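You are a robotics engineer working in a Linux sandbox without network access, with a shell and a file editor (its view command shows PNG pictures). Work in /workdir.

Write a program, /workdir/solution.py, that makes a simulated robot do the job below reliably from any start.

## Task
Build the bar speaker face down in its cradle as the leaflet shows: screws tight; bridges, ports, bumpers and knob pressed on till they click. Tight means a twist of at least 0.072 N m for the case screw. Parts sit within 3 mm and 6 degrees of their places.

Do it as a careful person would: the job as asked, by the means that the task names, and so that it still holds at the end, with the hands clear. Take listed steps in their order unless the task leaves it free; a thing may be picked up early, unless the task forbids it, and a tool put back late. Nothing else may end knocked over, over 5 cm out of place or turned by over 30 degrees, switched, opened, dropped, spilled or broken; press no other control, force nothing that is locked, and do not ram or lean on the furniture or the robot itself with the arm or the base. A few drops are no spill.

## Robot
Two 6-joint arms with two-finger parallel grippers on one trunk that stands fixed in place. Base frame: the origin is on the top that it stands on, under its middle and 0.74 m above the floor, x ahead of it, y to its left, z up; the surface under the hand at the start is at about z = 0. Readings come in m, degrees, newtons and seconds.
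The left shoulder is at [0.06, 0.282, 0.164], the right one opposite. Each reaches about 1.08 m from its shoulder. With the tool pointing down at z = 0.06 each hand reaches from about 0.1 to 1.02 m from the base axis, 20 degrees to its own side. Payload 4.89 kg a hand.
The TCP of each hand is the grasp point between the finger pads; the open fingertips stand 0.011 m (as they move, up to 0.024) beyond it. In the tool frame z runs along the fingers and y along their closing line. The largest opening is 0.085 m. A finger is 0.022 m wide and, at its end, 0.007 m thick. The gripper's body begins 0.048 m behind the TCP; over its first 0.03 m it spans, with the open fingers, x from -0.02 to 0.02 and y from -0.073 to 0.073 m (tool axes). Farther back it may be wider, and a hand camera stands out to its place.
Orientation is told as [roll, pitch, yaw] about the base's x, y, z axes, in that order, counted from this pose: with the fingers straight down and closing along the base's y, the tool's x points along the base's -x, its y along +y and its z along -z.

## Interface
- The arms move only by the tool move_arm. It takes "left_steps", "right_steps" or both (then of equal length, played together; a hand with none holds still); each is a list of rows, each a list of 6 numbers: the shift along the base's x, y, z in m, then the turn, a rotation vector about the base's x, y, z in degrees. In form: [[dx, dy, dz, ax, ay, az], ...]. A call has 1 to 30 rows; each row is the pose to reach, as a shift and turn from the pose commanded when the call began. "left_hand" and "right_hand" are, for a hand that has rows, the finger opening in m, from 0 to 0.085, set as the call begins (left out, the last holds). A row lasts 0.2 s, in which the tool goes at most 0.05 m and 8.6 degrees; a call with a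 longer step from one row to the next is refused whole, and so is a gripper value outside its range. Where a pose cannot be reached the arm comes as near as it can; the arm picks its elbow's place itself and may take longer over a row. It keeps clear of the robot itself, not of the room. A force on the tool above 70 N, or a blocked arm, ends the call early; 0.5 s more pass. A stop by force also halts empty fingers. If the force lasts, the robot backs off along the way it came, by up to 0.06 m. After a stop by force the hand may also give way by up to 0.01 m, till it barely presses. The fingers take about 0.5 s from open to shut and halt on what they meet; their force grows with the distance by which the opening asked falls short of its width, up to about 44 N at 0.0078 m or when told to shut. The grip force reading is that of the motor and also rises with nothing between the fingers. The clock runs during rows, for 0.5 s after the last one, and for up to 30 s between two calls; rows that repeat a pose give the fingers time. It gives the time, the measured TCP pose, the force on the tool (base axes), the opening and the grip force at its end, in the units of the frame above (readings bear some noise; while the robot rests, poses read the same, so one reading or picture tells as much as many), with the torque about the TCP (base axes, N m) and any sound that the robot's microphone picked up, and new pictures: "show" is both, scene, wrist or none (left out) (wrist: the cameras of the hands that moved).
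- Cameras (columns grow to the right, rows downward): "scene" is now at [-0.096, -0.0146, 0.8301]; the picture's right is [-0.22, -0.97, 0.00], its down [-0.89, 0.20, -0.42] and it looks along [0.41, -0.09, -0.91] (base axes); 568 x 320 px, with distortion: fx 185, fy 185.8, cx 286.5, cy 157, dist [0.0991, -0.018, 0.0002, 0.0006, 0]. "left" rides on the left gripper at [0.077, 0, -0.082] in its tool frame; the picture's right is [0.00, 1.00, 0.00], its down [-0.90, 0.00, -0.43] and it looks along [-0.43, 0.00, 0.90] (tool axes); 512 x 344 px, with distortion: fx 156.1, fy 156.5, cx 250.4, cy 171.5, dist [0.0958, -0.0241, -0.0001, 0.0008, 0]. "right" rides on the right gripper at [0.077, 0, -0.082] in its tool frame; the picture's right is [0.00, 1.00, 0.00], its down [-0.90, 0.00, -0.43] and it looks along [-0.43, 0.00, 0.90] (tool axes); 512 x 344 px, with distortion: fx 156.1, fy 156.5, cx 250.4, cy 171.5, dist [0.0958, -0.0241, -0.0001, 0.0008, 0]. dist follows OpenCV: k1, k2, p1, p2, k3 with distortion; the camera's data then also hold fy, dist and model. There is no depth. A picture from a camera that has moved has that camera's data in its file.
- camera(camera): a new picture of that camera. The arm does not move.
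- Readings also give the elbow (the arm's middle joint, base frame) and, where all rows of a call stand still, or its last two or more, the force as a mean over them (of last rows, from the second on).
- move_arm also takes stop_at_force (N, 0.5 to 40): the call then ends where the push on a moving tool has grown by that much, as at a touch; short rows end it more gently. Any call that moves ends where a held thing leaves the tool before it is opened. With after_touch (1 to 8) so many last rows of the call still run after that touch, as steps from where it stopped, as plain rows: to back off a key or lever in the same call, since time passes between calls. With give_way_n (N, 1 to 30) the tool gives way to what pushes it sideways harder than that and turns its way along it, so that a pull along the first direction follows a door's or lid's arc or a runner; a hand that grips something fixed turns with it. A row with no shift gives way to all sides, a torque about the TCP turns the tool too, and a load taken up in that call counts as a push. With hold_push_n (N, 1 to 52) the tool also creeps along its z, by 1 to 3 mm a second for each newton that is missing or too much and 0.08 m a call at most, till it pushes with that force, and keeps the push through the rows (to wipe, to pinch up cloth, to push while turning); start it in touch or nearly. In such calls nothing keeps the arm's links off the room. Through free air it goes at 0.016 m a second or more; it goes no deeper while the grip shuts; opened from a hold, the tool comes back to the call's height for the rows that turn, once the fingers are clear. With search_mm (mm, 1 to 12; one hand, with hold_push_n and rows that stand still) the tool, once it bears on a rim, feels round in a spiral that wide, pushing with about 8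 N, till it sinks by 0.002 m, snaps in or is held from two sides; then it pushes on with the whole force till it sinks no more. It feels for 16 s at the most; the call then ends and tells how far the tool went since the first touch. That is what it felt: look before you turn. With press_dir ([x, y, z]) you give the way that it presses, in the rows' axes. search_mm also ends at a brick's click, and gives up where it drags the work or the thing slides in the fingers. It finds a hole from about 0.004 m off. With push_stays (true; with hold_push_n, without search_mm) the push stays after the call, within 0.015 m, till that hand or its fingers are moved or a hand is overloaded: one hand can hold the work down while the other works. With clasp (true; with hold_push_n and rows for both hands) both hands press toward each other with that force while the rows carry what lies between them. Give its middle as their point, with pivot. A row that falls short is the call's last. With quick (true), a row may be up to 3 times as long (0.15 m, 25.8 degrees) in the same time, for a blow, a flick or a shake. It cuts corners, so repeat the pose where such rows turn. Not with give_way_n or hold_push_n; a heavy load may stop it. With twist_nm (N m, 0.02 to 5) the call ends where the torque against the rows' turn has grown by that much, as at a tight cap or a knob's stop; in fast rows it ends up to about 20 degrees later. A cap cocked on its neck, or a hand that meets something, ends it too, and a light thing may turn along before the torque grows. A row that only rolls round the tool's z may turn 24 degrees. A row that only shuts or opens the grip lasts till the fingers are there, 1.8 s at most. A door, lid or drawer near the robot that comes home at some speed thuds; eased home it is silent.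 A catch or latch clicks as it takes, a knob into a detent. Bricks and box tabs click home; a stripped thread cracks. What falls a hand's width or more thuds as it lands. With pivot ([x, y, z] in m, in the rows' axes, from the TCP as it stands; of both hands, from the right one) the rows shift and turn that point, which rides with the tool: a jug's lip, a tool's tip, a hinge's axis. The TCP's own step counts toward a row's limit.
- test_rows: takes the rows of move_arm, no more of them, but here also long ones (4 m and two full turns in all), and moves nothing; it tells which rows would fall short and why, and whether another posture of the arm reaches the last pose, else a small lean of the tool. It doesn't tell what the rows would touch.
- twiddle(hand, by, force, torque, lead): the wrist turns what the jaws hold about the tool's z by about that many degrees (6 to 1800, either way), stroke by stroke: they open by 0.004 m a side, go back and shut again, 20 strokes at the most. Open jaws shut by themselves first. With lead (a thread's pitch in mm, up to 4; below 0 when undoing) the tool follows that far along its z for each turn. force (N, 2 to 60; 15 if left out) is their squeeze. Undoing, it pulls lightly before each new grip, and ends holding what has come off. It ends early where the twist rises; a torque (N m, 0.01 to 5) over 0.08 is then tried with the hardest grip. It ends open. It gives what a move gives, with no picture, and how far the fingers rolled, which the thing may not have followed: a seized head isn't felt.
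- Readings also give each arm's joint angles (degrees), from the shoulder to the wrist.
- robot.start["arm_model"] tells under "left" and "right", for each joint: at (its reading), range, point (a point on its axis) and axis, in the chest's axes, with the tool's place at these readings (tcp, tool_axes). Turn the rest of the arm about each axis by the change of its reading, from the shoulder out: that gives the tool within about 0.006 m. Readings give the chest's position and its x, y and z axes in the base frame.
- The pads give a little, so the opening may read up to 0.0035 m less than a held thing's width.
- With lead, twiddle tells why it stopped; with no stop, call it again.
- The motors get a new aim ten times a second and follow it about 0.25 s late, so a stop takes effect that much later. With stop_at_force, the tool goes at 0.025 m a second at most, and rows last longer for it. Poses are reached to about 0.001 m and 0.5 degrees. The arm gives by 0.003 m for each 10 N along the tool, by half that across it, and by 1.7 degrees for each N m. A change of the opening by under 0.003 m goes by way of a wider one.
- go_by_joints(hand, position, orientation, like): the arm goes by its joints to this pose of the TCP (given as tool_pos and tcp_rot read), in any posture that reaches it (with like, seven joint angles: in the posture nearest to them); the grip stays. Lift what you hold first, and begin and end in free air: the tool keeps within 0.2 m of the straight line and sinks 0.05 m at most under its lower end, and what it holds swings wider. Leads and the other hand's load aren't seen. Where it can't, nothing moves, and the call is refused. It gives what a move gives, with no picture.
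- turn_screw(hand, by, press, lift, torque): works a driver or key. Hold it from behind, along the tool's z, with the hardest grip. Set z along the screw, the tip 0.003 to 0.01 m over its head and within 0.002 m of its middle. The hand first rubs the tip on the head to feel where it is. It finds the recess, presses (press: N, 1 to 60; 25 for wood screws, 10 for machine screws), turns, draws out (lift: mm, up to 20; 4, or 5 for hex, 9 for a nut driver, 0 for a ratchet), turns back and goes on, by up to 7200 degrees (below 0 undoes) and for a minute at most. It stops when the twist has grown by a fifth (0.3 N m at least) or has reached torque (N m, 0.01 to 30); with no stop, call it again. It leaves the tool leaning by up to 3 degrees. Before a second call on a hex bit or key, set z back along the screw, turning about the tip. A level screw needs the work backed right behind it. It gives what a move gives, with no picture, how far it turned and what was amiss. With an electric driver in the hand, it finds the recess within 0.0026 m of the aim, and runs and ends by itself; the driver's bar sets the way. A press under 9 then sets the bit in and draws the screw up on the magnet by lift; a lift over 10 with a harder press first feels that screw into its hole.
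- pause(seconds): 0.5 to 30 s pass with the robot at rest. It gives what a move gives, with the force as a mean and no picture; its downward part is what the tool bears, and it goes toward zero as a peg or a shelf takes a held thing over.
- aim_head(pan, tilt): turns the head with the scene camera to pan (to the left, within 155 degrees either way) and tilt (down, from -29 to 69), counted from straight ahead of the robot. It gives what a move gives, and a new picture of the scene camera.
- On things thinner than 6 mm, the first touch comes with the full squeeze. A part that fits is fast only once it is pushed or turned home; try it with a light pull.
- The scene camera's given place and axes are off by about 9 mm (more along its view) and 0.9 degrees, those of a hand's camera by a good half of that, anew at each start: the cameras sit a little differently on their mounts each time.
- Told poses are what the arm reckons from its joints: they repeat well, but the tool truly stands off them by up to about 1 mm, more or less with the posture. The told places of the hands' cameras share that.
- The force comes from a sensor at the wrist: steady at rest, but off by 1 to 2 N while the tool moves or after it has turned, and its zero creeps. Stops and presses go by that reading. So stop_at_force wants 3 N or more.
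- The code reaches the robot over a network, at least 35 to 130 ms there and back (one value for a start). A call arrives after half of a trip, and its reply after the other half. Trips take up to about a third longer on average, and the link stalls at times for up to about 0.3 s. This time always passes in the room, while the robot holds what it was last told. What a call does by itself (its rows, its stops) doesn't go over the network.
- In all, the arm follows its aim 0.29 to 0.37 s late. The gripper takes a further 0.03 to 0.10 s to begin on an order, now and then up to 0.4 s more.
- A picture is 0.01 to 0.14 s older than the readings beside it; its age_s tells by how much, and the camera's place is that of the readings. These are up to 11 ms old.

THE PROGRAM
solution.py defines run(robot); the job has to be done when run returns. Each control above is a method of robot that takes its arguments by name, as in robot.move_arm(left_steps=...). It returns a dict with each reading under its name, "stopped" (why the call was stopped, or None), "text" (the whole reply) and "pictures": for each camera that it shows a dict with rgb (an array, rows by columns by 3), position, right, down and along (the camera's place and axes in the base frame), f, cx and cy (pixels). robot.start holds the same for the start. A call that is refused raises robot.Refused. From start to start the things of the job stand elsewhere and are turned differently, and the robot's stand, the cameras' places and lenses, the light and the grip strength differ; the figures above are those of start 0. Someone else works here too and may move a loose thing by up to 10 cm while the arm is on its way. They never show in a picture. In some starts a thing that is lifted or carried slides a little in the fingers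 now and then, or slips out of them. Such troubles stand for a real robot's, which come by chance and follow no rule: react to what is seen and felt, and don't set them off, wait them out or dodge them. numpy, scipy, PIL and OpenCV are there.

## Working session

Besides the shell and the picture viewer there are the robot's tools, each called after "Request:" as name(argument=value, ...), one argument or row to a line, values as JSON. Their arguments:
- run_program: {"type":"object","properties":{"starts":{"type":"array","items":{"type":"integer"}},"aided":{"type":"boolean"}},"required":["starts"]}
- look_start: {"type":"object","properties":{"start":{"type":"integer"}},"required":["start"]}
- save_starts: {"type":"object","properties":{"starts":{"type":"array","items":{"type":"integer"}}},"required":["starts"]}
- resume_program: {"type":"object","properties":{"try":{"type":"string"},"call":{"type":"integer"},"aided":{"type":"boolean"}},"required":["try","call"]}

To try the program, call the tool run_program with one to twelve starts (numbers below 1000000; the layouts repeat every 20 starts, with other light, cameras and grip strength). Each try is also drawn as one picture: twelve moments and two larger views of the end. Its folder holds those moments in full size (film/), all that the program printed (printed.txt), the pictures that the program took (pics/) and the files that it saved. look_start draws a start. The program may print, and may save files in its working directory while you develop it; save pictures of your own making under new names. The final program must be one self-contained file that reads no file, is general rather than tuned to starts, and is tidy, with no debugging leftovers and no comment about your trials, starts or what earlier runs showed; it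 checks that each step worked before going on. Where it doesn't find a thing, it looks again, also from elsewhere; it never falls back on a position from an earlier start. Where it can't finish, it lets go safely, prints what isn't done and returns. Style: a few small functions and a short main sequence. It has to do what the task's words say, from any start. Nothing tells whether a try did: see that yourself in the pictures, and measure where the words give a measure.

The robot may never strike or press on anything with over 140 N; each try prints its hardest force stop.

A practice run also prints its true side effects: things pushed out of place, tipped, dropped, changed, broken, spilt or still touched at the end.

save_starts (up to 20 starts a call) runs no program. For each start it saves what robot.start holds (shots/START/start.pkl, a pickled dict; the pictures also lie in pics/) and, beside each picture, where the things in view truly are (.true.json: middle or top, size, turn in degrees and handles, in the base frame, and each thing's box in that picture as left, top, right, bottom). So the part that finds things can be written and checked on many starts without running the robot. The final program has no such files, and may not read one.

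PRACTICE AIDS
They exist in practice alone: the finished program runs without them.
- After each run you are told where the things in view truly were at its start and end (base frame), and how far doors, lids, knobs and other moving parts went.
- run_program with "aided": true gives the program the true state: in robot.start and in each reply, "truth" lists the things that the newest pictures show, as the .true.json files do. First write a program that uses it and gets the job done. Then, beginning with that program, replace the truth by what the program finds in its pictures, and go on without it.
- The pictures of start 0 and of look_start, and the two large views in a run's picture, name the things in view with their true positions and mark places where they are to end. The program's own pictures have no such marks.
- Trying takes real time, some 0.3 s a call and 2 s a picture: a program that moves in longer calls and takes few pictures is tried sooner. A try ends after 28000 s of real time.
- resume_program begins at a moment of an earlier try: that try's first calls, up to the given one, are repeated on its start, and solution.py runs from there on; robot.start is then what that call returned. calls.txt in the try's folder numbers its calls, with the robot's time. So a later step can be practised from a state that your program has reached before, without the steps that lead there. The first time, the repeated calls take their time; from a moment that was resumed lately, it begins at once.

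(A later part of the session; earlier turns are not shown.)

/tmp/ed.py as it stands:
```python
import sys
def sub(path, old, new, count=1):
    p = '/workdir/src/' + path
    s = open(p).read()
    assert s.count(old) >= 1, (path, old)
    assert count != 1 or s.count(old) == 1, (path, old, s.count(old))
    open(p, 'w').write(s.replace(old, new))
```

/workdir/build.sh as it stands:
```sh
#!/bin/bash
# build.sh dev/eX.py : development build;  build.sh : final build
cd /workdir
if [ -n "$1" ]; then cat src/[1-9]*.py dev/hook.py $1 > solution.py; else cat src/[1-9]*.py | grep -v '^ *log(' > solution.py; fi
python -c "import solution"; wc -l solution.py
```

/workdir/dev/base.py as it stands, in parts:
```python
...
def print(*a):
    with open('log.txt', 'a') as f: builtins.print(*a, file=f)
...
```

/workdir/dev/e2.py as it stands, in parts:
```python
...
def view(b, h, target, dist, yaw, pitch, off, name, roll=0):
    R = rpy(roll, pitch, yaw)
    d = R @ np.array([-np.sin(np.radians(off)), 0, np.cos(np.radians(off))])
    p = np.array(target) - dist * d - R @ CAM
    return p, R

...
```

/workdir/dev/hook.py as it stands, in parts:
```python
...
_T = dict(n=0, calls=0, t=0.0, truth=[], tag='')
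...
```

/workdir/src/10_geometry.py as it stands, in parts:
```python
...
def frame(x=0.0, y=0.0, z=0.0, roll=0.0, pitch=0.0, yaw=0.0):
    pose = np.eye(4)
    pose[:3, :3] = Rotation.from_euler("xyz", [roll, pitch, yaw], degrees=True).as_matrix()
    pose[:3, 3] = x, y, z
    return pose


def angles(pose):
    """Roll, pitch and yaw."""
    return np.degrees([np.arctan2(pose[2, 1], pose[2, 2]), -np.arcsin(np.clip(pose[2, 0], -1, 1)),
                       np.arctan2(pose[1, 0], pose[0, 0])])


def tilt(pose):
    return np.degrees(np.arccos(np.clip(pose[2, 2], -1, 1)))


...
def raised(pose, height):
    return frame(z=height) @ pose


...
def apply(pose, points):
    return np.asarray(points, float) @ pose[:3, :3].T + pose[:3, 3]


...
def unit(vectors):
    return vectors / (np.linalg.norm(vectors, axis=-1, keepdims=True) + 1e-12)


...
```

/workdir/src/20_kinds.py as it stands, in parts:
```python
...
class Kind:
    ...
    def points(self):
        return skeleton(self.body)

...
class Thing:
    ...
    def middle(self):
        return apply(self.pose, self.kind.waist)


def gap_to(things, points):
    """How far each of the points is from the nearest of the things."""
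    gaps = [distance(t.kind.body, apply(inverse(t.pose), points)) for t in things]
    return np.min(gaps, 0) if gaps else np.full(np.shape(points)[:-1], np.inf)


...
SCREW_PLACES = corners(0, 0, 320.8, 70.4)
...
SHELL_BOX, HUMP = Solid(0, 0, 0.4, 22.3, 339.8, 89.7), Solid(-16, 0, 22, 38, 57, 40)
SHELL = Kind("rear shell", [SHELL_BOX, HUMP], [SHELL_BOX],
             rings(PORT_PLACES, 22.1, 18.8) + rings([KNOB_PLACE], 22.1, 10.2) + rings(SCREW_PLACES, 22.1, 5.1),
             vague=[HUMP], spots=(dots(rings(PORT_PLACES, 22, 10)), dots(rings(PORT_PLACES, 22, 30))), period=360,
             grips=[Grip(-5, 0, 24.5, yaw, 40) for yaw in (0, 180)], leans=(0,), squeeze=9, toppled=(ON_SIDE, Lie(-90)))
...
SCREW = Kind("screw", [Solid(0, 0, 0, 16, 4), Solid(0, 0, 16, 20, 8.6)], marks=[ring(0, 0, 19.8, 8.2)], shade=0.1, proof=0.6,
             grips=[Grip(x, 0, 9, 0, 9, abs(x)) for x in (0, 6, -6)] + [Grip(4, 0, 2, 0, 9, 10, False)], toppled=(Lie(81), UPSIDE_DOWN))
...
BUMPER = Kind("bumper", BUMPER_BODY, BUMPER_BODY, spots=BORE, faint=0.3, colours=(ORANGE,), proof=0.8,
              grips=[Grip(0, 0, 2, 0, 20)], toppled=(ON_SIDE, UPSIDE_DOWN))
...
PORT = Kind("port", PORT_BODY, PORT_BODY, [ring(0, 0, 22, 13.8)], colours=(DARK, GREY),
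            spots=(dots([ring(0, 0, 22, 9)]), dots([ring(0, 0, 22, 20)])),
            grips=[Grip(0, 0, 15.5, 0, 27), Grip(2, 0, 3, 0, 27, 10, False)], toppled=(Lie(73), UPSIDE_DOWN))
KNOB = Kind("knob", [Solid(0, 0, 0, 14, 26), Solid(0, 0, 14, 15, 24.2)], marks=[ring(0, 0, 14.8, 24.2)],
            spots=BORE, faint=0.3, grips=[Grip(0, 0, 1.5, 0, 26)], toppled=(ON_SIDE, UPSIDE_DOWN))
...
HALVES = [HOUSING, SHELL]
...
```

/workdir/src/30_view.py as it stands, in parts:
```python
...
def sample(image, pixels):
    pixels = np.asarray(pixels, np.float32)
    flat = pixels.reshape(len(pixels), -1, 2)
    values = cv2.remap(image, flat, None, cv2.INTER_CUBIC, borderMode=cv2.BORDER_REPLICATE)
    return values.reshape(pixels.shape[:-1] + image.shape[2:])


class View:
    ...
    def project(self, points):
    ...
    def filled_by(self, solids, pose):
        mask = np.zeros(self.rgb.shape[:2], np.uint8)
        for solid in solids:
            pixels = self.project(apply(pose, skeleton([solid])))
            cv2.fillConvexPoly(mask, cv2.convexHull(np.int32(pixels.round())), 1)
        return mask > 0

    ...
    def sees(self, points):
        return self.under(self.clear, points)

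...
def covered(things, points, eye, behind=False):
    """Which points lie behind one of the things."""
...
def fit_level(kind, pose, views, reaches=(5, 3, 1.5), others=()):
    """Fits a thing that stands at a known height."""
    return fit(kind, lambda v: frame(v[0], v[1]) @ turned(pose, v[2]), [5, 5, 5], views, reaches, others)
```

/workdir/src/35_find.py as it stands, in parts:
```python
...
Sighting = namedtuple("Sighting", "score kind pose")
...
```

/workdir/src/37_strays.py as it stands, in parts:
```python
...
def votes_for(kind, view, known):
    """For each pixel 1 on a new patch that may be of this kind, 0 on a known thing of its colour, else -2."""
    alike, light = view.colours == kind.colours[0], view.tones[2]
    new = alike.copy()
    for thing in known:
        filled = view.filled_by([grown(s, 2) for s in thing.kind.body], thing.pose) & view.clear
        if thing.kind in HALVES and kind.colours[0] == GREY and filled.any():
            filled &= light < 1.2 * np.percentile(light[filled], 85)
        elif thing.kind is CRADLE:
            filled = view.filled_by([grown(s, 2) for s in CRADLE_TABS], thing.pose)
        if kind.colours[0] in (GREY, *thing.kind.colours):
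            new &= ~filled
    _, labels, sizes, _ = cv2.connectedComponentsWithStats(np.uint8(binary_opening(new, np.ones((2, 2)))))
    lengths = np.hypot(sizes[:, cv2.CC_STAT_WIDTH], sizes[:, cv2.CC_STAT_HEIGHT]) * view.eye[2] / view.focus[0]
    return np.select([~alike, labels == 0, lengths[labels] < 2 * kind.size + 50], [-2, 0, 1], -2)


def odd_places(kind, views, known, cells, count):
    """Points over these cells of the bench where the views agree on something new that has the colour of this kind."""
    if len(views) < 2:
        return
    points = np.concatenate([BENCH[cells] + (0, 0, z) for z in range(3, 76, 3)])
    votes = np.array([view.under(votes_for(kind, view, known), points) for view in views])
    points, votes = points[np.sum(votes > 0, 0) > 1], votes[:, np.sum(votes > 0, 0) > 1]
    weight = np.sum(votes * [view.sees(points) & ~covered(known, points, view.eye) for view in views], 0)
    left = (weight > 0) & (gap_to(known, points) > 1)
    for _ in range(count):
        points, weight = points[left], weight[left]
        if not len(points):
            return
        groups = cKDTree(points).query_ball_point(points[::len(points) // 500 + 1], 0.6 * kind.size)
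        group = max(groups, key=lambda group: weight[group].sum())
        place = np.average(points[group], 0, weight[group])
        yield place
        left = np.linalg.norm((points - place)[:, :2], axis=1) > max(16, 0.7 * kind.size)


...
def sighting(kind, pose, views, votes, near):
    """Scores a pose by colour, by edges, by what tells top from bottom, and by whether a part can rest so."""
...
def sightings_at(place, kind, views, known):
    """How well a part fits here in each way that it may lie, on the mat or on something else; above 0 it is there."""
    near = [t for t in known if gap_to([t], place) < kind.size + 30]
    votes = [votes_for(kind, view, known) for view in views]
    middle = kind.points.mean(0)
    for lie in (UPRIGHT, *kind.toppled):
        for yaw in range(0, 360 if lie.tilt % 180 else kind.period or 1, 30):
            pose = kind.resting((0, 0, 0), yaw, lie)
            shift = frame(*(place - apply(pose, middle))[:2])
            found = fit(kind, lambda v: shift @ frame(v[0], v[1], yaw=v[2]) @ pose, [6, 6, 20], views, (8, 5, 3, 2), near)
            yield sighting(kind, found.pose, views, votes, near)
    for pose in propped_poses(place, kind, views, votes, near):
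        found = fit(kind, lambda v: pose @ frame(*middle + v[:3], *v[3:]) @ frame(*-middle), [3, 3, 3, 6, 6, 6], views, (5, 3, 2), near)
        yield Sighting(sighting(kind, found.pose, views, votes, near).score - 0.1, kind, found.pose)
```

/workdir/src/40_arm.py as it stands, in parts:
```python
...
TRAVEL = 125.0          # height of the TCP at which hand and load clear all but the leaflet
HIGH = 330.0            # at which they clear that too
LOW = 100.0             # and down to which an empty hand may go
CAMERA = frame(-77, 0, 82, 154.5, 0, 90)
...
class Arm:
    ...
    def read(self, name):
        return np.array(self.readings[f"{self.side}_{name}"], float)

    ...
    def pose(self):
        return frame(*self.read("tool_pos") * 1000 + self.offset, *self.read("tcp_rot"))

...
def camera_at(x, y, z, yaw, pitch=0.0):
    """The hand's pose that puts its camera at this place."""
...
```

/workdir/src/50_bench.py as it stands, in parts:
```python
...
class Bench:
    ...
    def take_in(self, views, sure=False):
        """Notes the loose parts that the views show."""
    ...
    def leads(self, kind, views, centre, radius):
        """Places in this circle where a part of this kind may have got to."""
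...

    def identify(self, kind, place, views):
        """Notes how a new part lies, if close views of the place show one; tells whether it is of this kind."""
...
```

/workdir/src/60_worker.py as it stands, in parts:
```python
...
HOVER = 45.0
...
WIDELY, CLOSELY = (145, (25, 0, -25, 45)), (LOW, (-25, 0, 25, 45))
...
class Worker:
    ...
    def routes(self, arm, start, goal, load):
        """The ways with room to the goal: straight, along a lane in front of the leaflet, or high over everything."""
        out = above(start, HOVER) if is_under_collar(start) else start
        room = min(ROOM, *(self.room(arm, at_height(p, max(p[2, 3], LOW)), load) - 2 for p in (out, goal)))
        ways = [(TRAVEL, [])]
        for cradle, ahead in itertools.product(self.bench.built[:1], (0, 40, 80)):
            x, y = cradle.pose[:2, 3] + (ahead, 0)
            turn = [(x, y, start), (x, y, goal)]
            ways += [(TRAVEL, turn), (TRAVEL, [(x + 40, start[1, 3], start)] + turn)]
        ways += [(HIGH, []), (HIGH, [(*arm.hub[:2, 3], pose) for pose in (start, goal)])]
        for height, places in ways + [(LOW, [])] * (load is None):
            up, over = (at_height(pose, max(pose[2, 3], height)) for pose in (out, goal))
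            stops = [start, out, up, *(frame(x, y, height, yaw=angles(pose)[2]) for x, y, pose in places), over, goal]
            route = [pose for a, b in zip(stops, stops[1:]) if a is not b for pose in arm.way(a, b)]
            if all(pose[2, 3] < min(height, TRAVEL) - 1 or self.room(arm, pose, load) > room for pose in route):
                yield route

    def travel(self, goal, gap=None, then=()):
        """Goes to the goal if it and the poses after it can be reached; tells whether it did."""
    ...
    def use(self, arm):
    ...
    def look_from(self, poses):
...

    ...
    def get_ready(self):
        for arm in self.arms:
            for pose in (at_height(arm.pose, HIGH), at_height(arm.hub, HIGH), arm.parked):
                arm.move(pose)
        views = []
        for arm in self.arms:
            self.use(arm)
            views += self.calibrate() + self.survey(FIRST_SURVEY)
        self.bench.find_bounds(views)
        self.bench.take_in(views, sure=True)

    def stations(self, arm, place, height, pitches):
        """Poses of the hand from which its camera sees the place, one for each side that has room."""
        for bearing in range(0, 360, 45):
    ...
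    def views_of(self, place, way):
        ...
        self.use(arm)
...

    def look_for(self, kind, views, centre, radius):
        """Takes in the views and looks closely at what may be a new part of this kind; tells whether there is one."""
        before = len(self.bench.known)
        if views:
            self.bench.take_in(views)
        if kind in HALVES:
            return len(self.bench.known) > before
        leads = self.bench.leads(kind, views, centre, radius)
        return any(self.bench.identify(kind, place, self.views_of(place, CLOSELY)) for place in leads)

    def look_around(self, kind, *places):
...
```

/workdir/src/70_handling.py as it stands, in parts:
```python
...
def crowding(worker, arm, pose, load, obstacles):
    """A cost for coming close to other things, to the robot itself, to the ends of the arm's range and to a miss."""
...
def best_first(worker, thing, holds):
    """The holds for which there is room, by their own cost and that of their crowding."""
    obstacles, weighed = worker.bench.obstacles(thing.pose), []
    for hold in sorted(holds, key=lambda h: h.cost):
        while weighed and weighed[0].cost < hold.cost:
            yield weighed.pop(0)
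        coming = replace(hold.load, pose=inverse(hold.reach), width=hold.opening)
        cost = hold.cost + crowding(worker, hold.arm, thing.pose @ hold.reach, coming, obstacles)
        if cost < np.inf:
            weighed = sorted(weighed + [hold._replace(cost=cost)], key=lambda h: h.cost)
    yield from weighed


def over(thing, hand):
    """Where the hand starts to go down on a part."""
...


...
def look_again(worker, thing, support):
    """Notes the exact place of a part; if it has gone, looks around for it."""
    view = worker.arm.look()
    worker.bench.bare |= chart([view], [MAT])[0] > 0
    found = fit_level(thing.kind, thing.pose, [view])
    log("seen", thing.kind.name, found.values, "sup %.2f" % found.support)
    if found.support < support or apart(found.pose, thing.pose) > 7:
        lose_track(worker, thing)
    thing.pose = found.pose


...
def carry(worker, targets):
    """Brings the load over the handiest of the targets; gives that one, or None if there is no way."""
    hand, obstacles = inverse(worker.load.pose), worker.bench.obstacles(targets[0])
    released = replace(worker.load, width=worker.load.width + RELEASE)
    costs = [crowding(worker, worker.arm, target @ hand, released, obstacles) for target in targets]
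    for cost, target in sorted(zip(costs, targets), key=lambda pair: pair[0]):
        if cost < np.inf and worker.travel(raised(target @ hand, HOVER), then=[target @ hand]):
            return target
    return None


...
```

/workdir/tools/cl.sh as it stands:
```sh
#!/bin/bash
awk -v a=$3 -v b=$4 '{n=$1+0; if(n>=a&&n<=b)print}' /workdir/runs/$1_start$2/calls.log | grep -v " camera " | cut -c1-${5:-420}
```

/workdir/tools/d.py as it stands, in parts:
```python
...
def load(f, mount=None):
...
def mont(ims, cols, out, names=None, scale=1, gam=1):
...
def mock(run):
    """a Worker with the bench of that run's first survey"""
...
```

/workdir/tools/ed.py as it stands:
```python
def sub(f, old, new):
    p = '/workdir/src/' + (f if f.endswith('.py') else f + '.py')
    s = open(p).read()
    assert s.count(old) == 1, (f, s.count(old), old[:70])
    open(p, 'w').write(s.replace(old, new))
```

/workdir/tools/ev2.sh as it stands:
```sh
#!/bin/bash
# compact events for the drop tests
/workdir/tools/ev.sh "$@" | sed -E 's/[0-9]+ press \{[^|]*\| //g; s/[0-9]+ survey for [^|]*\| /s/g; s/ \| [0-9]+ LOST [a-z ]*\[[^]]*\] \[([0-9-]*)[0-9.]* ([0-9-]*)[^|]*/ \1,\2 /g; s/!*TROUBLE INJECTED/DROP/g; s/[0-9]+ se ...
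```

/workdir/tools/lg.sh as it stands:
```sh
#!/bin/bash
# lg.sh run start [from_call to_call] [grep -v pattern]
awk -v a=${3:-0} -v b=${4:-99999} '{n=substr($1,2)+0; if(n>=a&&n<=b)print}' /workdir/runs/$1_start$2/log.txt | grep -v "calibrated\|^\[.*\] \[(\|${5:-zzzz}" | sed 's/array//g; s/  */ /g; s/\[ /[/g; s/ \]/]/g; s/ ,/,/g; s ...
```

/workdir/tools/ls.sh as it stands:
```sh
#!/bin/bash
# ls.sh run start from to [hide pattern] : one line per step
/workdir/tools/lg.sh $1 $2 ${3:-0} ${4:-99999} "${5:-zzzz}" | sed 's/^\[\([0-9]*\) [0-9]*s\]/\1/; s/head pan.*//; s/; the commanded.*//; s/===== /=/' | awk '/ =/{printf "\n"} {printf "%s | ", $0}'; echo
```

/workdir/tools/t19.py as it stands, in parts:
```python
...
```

```bash
cd /workdir/tools && cat > p.py <<'E'
from ed import *
sub('60_worker', '''        ways += [(HIGH, []), (HIGH, [(*arm.hub[:2, 3], pose) for pose in (start, goal)])]
        for height, places in ways + [(LOW, [])] * (load is None):
''','''        ways += [(TRAVEL + 15, places) for _, places in ways] if load else [(LOW, [])]
        ways += [(HIGH, []), (HIGH, [(*arm.hub[:2, 3], pose) for pose in (start, goal)])]
        for room, (height, places) in itertools.product((room, room / 2), ways):
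''')
E
python p.py; sed -i '$d' t19.py; sed -i '$d' t19.py; sed -i '$d' t19.py; sed -i '$d' t19.py;  sed -i '$d' t19.py; sed -i '$d' t19.py; python t19.py 038_start166; cat > t20.py <<'E'
"""leads for screws from the first survey"""
from d import *
for r in sys.argv[1:]:
    w = mock(r); b = w.bench
    b.loose = []; b.take_in(w.views, True)
    print(r, [(t.kind.name[:4], t.pose[:2, 3].round(), t.sure) for t in b.loose if t.kind is SCREW or not t.sure])
    t0 = time.time(); print([p.round() for p in b.leads(SCREW, w.views, np.zeros(3), np.inf)], time.time() - t0)
E
python t20.py 038_start171 036_start151 030_start131 028_start111 026_start111 2>&1 | sed 's/array//g; s/np.//g'
```

```text
right 6.8 True -4.7141483401882995 -90.06081050834585 twist 26.638155546542862 -125.8021198102841 room 14.680678227971299 74.5975723752203 8
right 8.2 True 175.2858516598117 89.93918949165413 twist -153.36184445345714 54.197880189715875 room 14.680678227971299 74.5975723752203 8
038_start171 [('scre', ([ 414., -192.]), True_), ('scre', ([ 253., -200.]), True_), ('scre', ([ 91., -80.]), True_)]
[([232., 196.,  27.]), ([ 295., -168.,   19.]), ([ 308., -251.,   71.]), ([ 288., -280.,   44.]), ([ 316., -277.,   45.])] 1.532787799835205
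036_start151 [('knob', ([165., 550.]), False_), ('scre', ([ 415., -192.]), True_), ('scre', ([ 253., -200.]), True_), ('scre', ([ 90., -79.]), True_), ('scre', ([159., 419.]), False_)]
[([ 300., -252.,   70.]), ([ 288., -280.,   44.]), ([ 316., -280.,   44.]), ([159., 419.,  18.]), ([156., 548.,   6.]), ([175., 552.,  21.])] 1.5860464572906494
030_start131 [('driv', ([ 330., -408.]), False_), ('scre', ([ 415., -193.]), True_), ('scre', ([ 254., -200.]), True_), ('scre', ([ 90., -78.]), True_)]
[([ 295., -168.,   18.]), ([ 309., -248.,   73.]), ([ 288., -279.,   44.]), ([ 308., -276.,   45.]), ([ 308., -308.,   69.])] 1.811070203781128
028_start111 [('scre', ([ 415., -193.]), True_), ('scre', ([ 254., -200.]), True_), ('scre', ([ 90., -80.]), True_)]
[([ 297., -172.,   21.]), ([ 284., -252.,   72.]), ([ 308., -251.,   71.]), ([ 288., -280.,   44.]), ([ 308., -276.,   46.])] 1.802832841873169
026_start111 [('driv', ([ 356., -423.]), False_), ('scre', ([ 415., -192.]), True_), ('scre', ([ 254., -199.]), True_), ('scre', ([ 90., -79.]), True_)]
[([ 296., -172.,   21.]), ([ 296., -264.,   60.]), ([ 288., -280.,   44.]), ([ 308., -252.,   71.]), ([ 312., -276.,   45.])] 2.115915536880493
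```

```bash
cd /workdir/tools && cat > p.py <<'E'
from ed import *
sub('37_strays', '''            filled &= light < 1.2 * np.percentile(light[filled], 85)
''','''            label = view.filled_by([HUMP._replace(bottom=37)] * (thing.kind is SHELL), thing.pose)
            filled &= label | (light < 1.2 * np.percentile(light[filled], 85))
''')
sub('37_strays', '''    left = (weight > 0) & (gap_to(known, points) > 1)
''','''    gaps = gap_to(known, points)
    left = (weight > 0) & (gaps > 1) & (np.minimum(gaps, points[:, 2]) < np.ptp(kind.points, axis=0).max() + 4)
''')
sub('37_strays', '''        yield Sighting(sighting(kind, found.pose, views, votes, near).score - 0.1, kind, found.pose)
''','''        level = frame(*apply(found.pose, kind.waist), yaw=angles(found.pose)[2]) @ frame(*-kind.waist)
        yield Sighting(sighting(kind, found.pose, views, votes, near).score - 0.1, kind, level if tilt(found.pose) < 7 else found.pose)
''')
sub('60_worker', '''        self.bench.take_in(views, sure=True)
''','''        self.bench.take_in(views, sure=True)
        if sum(t.kind is SCREW for t in self.bench.known) < len(SCREW_PLACES):      # later the work may hide one
            self.follow_leads(SCREW, views, self.bench.built[0].pose[:3, 3], 240)
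''')
sub('60_worker', '''    def look_for(self, kind, views, centre, radius):
        """Takes in the views and looks closely at what may be a new part of this kind; tells whether there is one."""
        before = len(self.bench.known)
        if views:
            self.bench.take_in(views)
        if kind in HALVES:
            return len(self.bench.known) > before
        leads = self.bench.leads(kind, views, centre, radius)
        return any(self.bench.identify(kind, place, self.views_of(place, CLOSELY)) for place in leads)
''','''    def follow_leads(self, kind, views, centre, radius):
        """Looks closely at what in this circle may be a new part of this kind; tells whether there is one."""
        leads = self.bench.leads(kind, views, centre, radius)
        return any(self.bench.identify(kind, place, self.views_of(place, CLOSELY)) for place in leads)

    def look_for(self, kind, views, centre, radius):
        before = len(self.bench.known)
        if views:
            self.bench.take_in(views)
        return len(self.bench.known) > before if kind in HALVES else self.follow_leads(kind, views, centre, radius)
''')
sub('70_handling', '''        cost = hold.cost + crowding(worker, hold.arm, thing.pose @ hold.reach, coming, obstacles)
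''','''        hidden = covered(worker.bench.built, thing.middle[None], (over(thing, hold.reach) @ CAMERA)[:3, 3])[0]
        cost = hold.cost + 30 * hidden + crowding(worker, hold.arm, thing.pose @ hold.reach, coming, obstacles)
''')
sub('70_handling', '''    found = fit_level(thing.kind, thing.pose, [view])
''','''    found = fit_level(thing.kind, thing.pose, [view], others=worker.bench.built)
''')
E
python p.py; sed -i 's/np.zeros(3), np.inf/b.built[0].pose[:3,3], 240/; /t.sure) for t/d' t20.py; python t20.py 038_start171 036_start151 030_start131 028_start111 026_start111 2>&1 | sed 's/array//g; s/np.//g'
./ls.sh 038 174 826 905 'peck\|in hand' | cut -c1-140; ./ls.sh 038 176 338 380 | cut -c1-140;  ./ls.sh 038 177 274 310 | cut -c1-140; ./ls.sh 038 179 228 250 | cut -c1-140
```

```text
[([228., 168.,  15.]), ([232., 196.,  27.]), ([ 295., -168.,   19.])] 0.6280574798583984
[([228., 164.,  15.]), ([232., 182.,  30.]), ([ 294., -168.,   18.])] 0.6697251796722412
[([ 295., -168.,   18.])] 0.7228975296020508
[([ 297., -172.,   21.])] 0.777320384979248
[([ 296., -172.,   21.])] 0.7798497676849365
826 head -0.8 | 830 bear -0.03 0.0 stopped in row 4 (right hand): the torque grew by the amount | 834 bear -0.02 -0.02 stopped in row 4 (rig
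834 =install screw | 836 hold screw [95. -306.] right cost 18.5 [45. 75.] True | 837 seen screw [-4.69 -4.2 -0.] sup 0.24 | 858 TRUE [('case
858 =install screw | 860 hold screw [83. -309.] right cost 23.8 [60. 75.] True | 861 seen screw [-1.23 -0.02 0.] sup 0.75 | 863 seen screw [
338 hold bridge [498. 338.] left cost 3.0 [-0. 13.] True | 339 seen bridge [0.1 0.07 -0.1] sup 1.00 | 341 seen bridge [0.27 -0.06 0.03] sup 
374 =install bridge | 376 hold bridge [447. 298.] left cost 2.9 [0. 20.] True | 377 seen bridge [-0.2 -0.3 0.01] sup 1.00 | 379 seen bridge 
274 hold driver [387. 268.] left cost 2.4 [-0. -3.] True | 275 seen driver [0.11 -0.02 0.] sup 0.97 | 277 seen driver [-0.23 -0.25 -0.01] su
306 =install driver | 308 hold driver [431. 340.] left cost 2.6 [-0. 15.] True | 309 seen driver [0.04 -0.09 0.] sup 0.95 | 
230 gripped 35.1 13.7 | 231 in hand ([0.8 0.2 -1.7 1.8 0.2] 0.9) | 237 TROUBLE the left arm stopped: out of reach | 
237 =install driver | 237 survey for driver left 0 | 237 survey for driver left 12 | 
```

```bash
cd /workdir/tools && ./ls.sh 038 174 856 895 | cut -c1-900; ./ls.sh 038 176 341 374 'ripple'| cut -c1-400;  ./ls.sh 038 177 277 306 | cut -c1-400; ./ls.sh 038 179 222 330 'seen\|in hand'| cut -c1-700; ./cl.sh 038 179 232 237 330;  ./cl.sh 038 174 827 834 200
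```

```text
858 TRUE [('case screw' [82. -310. 10.] 0)] | 858 identify screw [81. -310. 18.] 4 score 0.18 [83.2 -309.5 18.] tilt 0 | 858 TROUBLE the screw is not where it was | 
858 =install screw | 860 hold screw [83. -309.] right cost 23.8 [60. 75.] True | 861 seen screw [-1.23 -0.02 0.] sup 0.75 | 863 seen screw [0.59 2.04 0.] sup 0.53 | 867 gripped 8.4 31.8 | 868 in hand ([-1.2 0.2 -0.8 0.4 0.] 0.45) | 871 at seat ([-1.9 -0.3 -1.3 0.5 -0.] 1.0) 8.4 -180.0 | 871 host [0.05 1.2 -0.21] 1.0 | 873 touch [0.09 0.11 6.9] 0 | 875 peck 0.8 137.5 [-0.41 0.51 6.9] | 877 peck 1.0 275.0 [-0.21 -1.29 7.1] | 879 peck 1.17 412.5 [0.79 1.31 6.8] | 881 peck 1.31 550.0 [-1.21 -0.49 6.7] | 883 peck 1.44 687.5 [0.59 -0.79 6.9] | 885 peck 1.56 825.0 [0.09 1.81 6.7] | 887 peck 1.68 962.5 [-0.81 -1.89 7.2] | 889 peck 1.78 1100.0 [1.69 1.21 7.] | 891 peck 1.88 1237.5 [-1.71 0.41 6.7] | 893 peck 1.97 1375.0 [0.59 -1.89 6.7] | 895 peck 2.06 1512.5 [0.79 2.11 6.9] | 
341 seen bridge [0.27 -0.06 0.03] sup 1.00 | 345 gripped 9.2 0.1 | 346 MISSED | 374 TRUE [('driver bridge' [448. 297. 4.] 0)] | 374 identify bridge [447. 298. 4.] 4 score 0.80 [447.5 297.8 3.8] tilt 0 | 374 TROUBLE the bridge is not where it was | 
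374 =install bridge | 
277 seen driver [-0.23 -0.25 -0.01] sup 0.98 | 281 gripped 29.3 0.1 | 282 MISSED | 306 TRUE [('bar driver' [431. 340. 12.] 0)] | 306 identify driver [430. 340. 3.] 4 score 0.87 [430.8 340.2 3.] tilt 0 | 306 TROUBLE the driver is not where it was | 
306 =install driver | 
223 hold driver [192. 483.] left cost 32.0 [45. 40.] False | 230 gripped 35.1 13.7 | 237 TROUBLE the left arm stopped: out of reach | 
237 =install driver | 237 survey for driver left 0 | 237 survey for driver left 12 | 273 TRUE [('bar driver' [424. 179. 12.] 0)] | 273 identify driver [424. 178. 3.] 4 score 0.84 [424.4 179.1 3.] tilt 0 | 275 hold driver [424. 179.] left cost 2.9 [-0. -15.] True | 282 gripped 35.1 14.2 | 286 at seat ([-1.9 -0.2 1.2 1.9 0.] 0.68) 35.1 -90.0 | 288 touch [-0.6 0.3 0.4] 0 | 294 top -0.3 0 | 
295 =install bridge | 297 hold bridge [531. 425.] left cost 3.6 [-0. -27.] True | 304 gripped 16.1 15.8 | 308 at seat ([-0.2 0.7 0.4 0.1 0.3] 0.53) 16.1 -90.0 | 310 touch [-0.29 0.12 0.4] 1 | 316 top 0.2 1 | 
317 =install bridge | 319 hold bridge [577. 360.] left cost 3.6 [-0. -6.] True | 326 gripped 16.1 14.8 | 330 at seat ([-1.1 -0.1 1.6 1.7 0.1] 0.51) 16.1 -90.0 | 
232 325.2 l test_rows <genexpr><can_follow {'steps': 13} every row is in reach
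233 329.2 l  travel<carry {'steps': 15} [0.419,0.1894,0.0835]|[0.4,45.0,120.3]|F[-0.9,-1.8,-3.0]|M[-0.05,-0.24,0.23]|gap0.0351|G14.1
234 331.7 l  feel_down<set_aside {'steps': 9, 'stop_at_force': 6} [0.4192,0.1881,0.0438]|[-0.2,45.1,119.9]|F[0.2,-0.3,-0.6]|M[0.05,0.03,-0.02]|gap0.0351|G14.0
235 333.2 l  feel_down<set_aside {'steps': 5, 'stop_at_force': 4} [0.419,0.1883,0.0384]|[-0.2,45.2,119.9]|F[0.3,0.3,0.6]|M[-0.03,-0.03,-0.01]|gap0.0351|G14.7|stopped in row 5 (left hand): TOUCH
236 334.5 l  grip<let_go {'steps': 2, 'hand': 0.04} [0.419,0.1883,0.0384]|[-0.2,45.2,119.9]|F[0.1,0.1,-0.3]|mean force: [0.21,0.14,-0.08]|M[-0.03,-0.01,-0.02]|gap0.0395|G0.1
237 335.6 l  let_go<set_aside {'steps': 3} [0.4148,0.1954,0.0469]|[-0.2,45.2,119.9]|F[0.1,0.2,-0.7]|M[-0.09,-0.03,-0.03]|gap0.04|G0.1|left hand out of reach,approached as far as the arm can: row 2 (row 2: the arm would meet the robot's body; short by 0.018 m and 0.0 degrees)
827 1351.2 r  bear_and_turn<tighten {'steps': 1} [0.3251,-0.0395,0.0868]|[-0.2,-0.1,-169.3]|F[0.4,0.1,-0.8]|M[0.0,0.05,0.0]|gap0.0|G31.9
828 1352.7 r  press<bear_and_turn {'steps': 4, 'hold_push_n': 50.0, 'press_dir': [0, 0, -1]} [0.3253,-0.0393,0.0852]|[-0.2,0.0,-169.3]|F[-9.9,-8.7,47.5]|mean force: [-6.78,-5.92,31.6]|M[-0.22,0.29,-0.
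829 1354.5 r  bear_and_turn<tighten {'steps': 20, 'hold_push_n': 50.0, 'press_dir': [0, 0, -1], 'twist_nm': 0.18} [0.3262,-0.0385,0.0858]|[-0.3,0.1,176.5]|F[-0.2,1.1,2.3]|M[-0.03,-0.06,-0.03]|gap0.0|G
830 1355.4 r  bear_and_turn<tighten {'steps': 1} [0.326,-0.0385,0.11]|[-0.3,0.1,176.5]|F[0.3,1.0,-1.1]|M[-0.13,0.06,0.0]|gap0.0|G32.0
831 1356.5 r  bear_and_turn<tighten {'steps': 2} [0.3246,-0.0399,0.0867]|[-0.2,0.0,-169.3]|F[0.4,-0.4,-0.1]|M[0.09,0.04,0.0]|gap0.0|G32.1
832 1358.0 r  press<bear_and_turn {'steps': 4, 'hold_push_n': 50.0, 'press_dir': [0, 0, -1]} [0.3247,-0.0398,0.0854]|[-0.2,0.2,-169.3]|F[-10.5,-8.5,47.2]|mean force: [-7.06,-5.85,32.11]|M[-0.26,0.2,-0
833 1359.5 r  bear_and_turn<tighten {'steps': 20, 'hold_push_n': 50.0, 'press_dir': [0, 0, -1], 'twist_nm': 0.18} [0.3255,-0.0394,0.0857]|[-0.2,0.2,-176.4]|F[0.4,1.0,2.6]|M[-0.04,0.0,-0.02]|gap0.0|G30
834 1360.4 r  bear_and_turn<tighten {'steps': 1} [0.3248,-0.0397,0.1094]|[-0.2,0.2,-176.4]|F[0.3,0.3,-1.1]|M[-0.03,0.06,-0.02]|gap0.0|G32.1
```

```bash
cd /workdir && grep -ho 'heard:[^|]*' runs/038*/calls.log | sed -E 's/[0-9.]+//g' | sort | uniq -c | sort -rn | cut -c1-160 | head; ls v | grep -i 'leaf\|lf' | head
```

```text
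     46 heard: snap
      3 heard: thud
leaf.png
```

View /workdir/v/leaf.png

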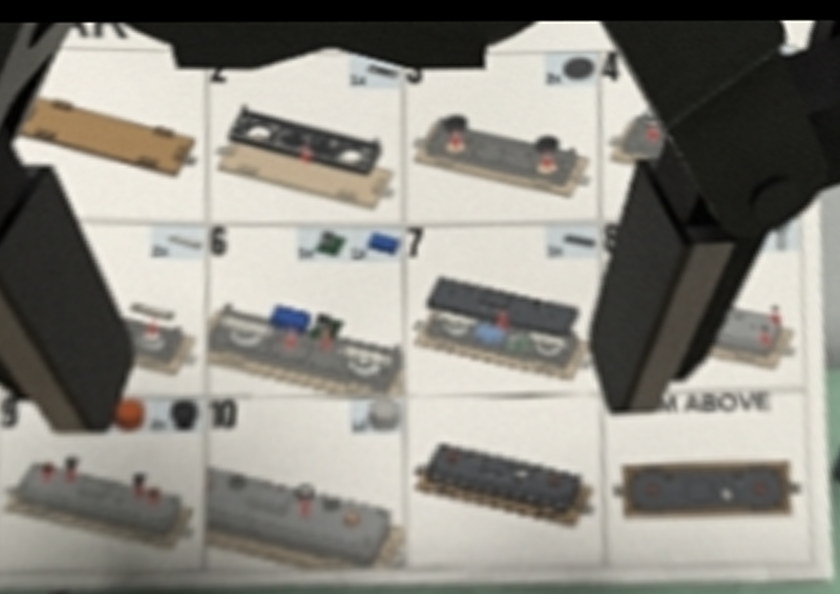

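```bash
cd /workdir/tools && python - <<'E'
from d import *
out=[]
for r in sorted(glob.glob('/workdir/runs/038_*')):
    st=pickle.load(open(sorted(glob.glob(r+'/state_*.pk'))[0],'rb')); L=st['tall'][0][1]
    u,s=np.meshgrid(np.linspace(60,215,465),np.linspace(0.62,0.18,390))
    P=apply(L,np.stack([u,-96+135*s,265*s],-1)); c=P[::40,::40].reshape(-1,3)
    for f in glob.glob(r+'/v*.pkl'):
        dd=pickle.load(open(f,'rb')); eye=(dd['hand']@dd['mount'])[:3,3]; dist=np.linalg.norm(eye-c.mean(0))
        if dist<260:
            v=load(f); px=v.project(c)
            if v.sees(c).mean()>0.93: out.append((cv2.contourArea(cv2.convexHull(np.float32(px))),sample(v.rgb,v.project(P))))
out.sort(key=lambda o:-o[0]); print(len(out),[int(o[0]) for o in out[:3]])
mont([o[1] for o in out[:2]],2,'a')
E
```

```text
0 []Traceback (most recent call last):
  File "<stdin>", line 13, in <module>
  File "/workdir/tools/d.py", line 23, in mont
    H = max(i.shape[0] for i in ims); W = max(i.shape[1] for i in ims)
ValueError: max() iterable argument is empty
```

View /workdir/v/a.png

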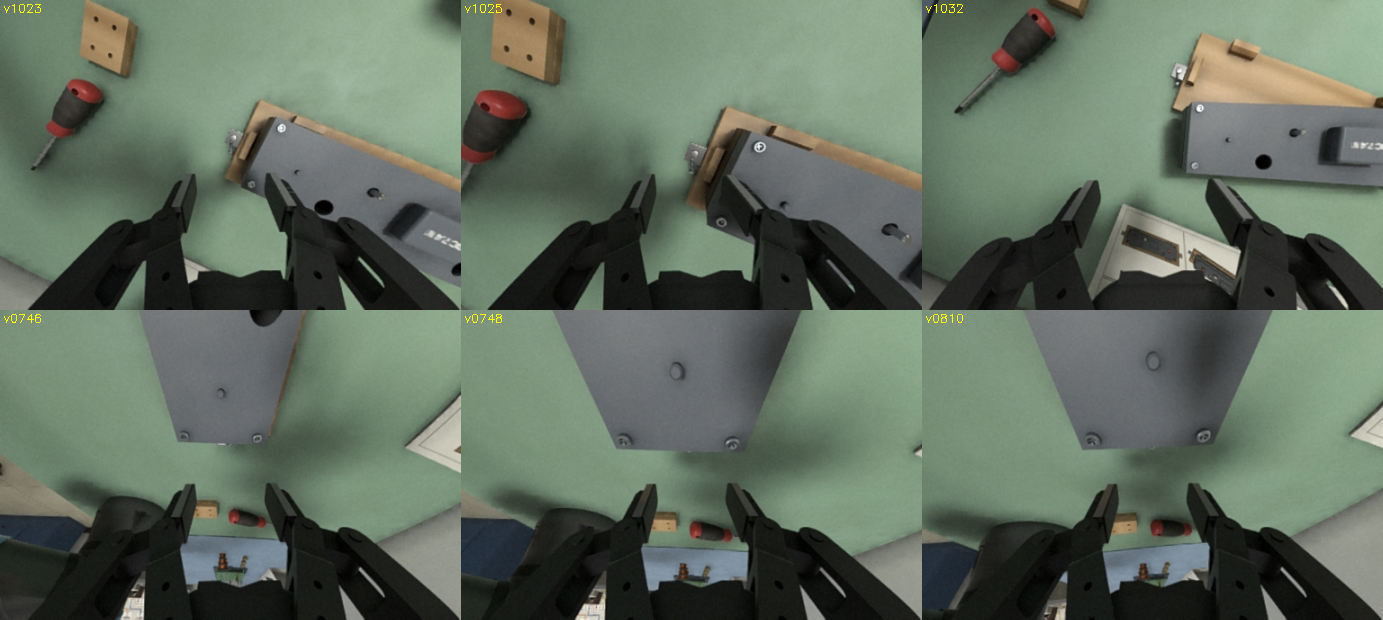

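```bash
cd /workdir/tools && timeout 500 python - <<'E'
from d import *
cand=[]
u,s=np.meshgrid(np.linspace(60,215,465),np.linspace(0.72,0.22,390))
for r in sorted(glob.glob('/workdir/runs/03[0348]_*')):
    try: st=pickle.load(open(sorted(glob.glob(r+'/state_*.pk'))[0],'rb')); L=st['tall'][0][1]
    except Exception: continue
    P=apply(L,np.stack([u,-96+135*s,265*s],-1)); c=P[::40,::40].reshape(-1,3)
    for f in glob.glob(r+'/v*.pkl'):
        dd=pickle.load(open(f,'rb')); cam=dd['hand']@dd['mount']; d_=c.mean(0)-cam[:3,3]
        if unit(d_)@cam[:3,2]>0.55: cand.append((np.linalg.norm(d_)/max(0.1,unit(d_)@(L[:3,:3]@unit(np.array([0,265,-135.]))))**0.5,f,L))
out=[]
for _,f,L in sorted(cand,key=lambda c:c[0])[:150]:
    v=load(f); P=apply(L,np.stack([u,-96+135*s,265*s],-1)); c=P[::40,::40].reshape(-1,3)
    if v.sees(c).mean()>0.85: out.append((cv2.contourArea(cv2.convexHull(np.float32(v.project(c)))),sample(v.rgb,v.project(P))))
out.sort(key=lambda o:-o[0]); print(len(out),[int(o[0]) for o in out[:3]])
mont([o[1] for o in out[:2]],2,'b')
E
```

```text
0 []Traceback (most recent call last):
  File "<stdin>", line 16, in <module>
  File "/workdir/tools/d.py", line 23, in mont
    H = max(i.shape[0] for i in ims); W = max(i.shape[1] for i in ims)
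ValueError: max() iterable argument is empty
```

```bash
cd /workdir && cat dev/e27.py; cat tools/ev.sh; grep -h -B0 'LOST' runs/03[08]*/log.txt runs/02[5-9]*/log.txt | wc -l; grep -h 'left the tool' runs/03[038]*/calls.log runs/02[5-9]*/calls.log | sed -E "s/.* ([a-z_<]+) \{'steps': ([0-9]+).*in row ([0-9]+).*/\1 \3/" | sort -k1,1 -k2n | uniq -c | awk '{printf "%s:%s×%s ", $2,$3,$1}' | sed 's/travel<carry://g'
```

```text
import os
_follow = Arm.follow
def run(robot):
    worker = Worker(Spy(robot)); rng = np.random.default_rng(int(os.getcwd().split('start')[-1])); n = [0]
    def follow(arm, poses, gap=None, rest=0):
        load = worker.load
        if load and sys._getframe(1).f_code.co_name == 'travel' and len(poses) > 6 and n[0] < 1 and rng.random() < (0.1 if load.kind in HALVES else 0.35):
            n[0] += 1; k = int(rng.integers(2, len(poses) - 2))
            _follow(arm, poses[:k]); arm.play(poses[k:k + 2], load.width + 5); arm.grip(load.width - load.kind.squeeze)
            raise Trouble('INJECTED')
        _follow(arm, poses, gap, rest)
    Arm.follow = follow
    def truth(kind): return [(*(np.array(t['centre']) * 1000).round().astype(int).tolist(), t['tilt']) for t in _T['truth'] if t['name'].split()[-1] == kind.name.split()[-1] and 'centre' in t]
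    try:
        worker.get_ready()
        for seat in STEPS:
            n[0] = 0
            try:
                insist(worker, install, seat, 4)
                if n[0]: worker.arm.look(); log('NOTE done', truth(seat.kind))
            except Trouble as t:
                log('NOTE GAVE UP', t, truth(seat.kind)); print('GAVE UP', t)
                if seat.kind in HALVES or worker.arm.knocks > 1: break
                try: recover(worker)
                except Trouble as t: log('NOTE STUCK', t); break
        withdraw(worker)
    except Exception: log('CRASH', traceback.format_exc()); print('CRASH')
#!/bin/bash
# ev.sh run [starts] : the events of note
r=$1; shift
for d in $(if [ -z "$1" ]; then ls -d /workdir/runs/${r}_start*; else for s in "$@"; do echo /workdir/runs/${r}_start$s; done; fi); do s=${d##*start}; echo "## $s"
/workdir/tools/lg.sh $r $s | sed 's/^\[\([0-9]*\) [0-9]*s\]/\1/; s/TROUBLE the /!/; s/ is not where it was/ gone/; s/ arm stopped: stopped in row//; s/ ([a-z]* hand): the//; s/; the commanded.*//; s/ (the readings.*//; s/ on the tool passed its limit at//; s/held thing left the tool/slip/' | awk '/=====/{k=$4; next} /!|TROUBLE|LOST|MISSED|MET|press|peck|survey|set aside|CRASH|Error|twist|NOTE/{ if (k!=l) printf "\n<%s> ", k; l=k; printf "%s | ", $0}' | sed '/^$/d; s/peck [0-9.]* [0-9.]* /p/g'; echo; done
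115
feel_down<lower:1×1 grip<pick_up:2×1 rise<run:3×1 3×1 7×2 8×6 9×5 10×3 12×1 13×1 15×1 
```

```bash
cd /workdir/tools && cat > p.py <<'E'
from ed import *
sub('70_handling', '''        if cost < np.inf and worker.travel(raised(target @ hand, HOVER), then=[target @ hand]):
''','''        pose = target @ hand
        if cost < np.inf and worker.travel(raised(pose, HOVER), then=[pose, pose @ frame(z=HOVER)]):
''')
E
python p.py; cd ..; python - <<'E'
s=open('dev/e27.py').read()
s=s.replace("""        if load and sys._getframe(1).f_code.co_name == 'travel' and len(poses) > 6 and n[0] < 1 and rng.random() < (0.1 if load.kind in HALVES else 0.35):
            n[0] += 1; k = int(rng.integers(2, len(poses) - 2))
""","""        ks = [k for k in range(2, len(poses) - 1) if load and gap_to(worker.bench.built[:1], poses[k][:3, 3] * (1, 1, 0) + (0, 0, 5)) < 0]
        if ks and sys._getframe(1).f_code.co_name == 'travel' and n[0] < 1 and rng.random() < (0.15 if load.kind in HALVES else 0.4 if load.kind in (SCREW, BUMPER, PORT, KNOB) else 0.22):
            n[0] += 1; k = int(rng.choice(ks[:6]))
""")
s=s.replace("""        worker.get_ready()
""","""        worker.get_ready()
        x, y, _ = apply(worker.bench.tall[0].pose, (130, -170, 0)); _T['tag'] = 'leaflet'
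        if os.getcwd().endswith('180'): worker.use(worker.arms[0]); worker.look_from([camera_at(x, y, 230, 0, -35), camera_at(x - 20, y, 230, 0, -25)])
        _T['tag'] = ''
""")
open('dev/e32.py','w').write(s)
E
sed -i 's/set aside \[^\]\]\*\\\]\/aside/set aside [^|]*\/aside /' tools/ev2.sh; ./build.sh dev/e32.py
```

```text
1901 solution.py
```

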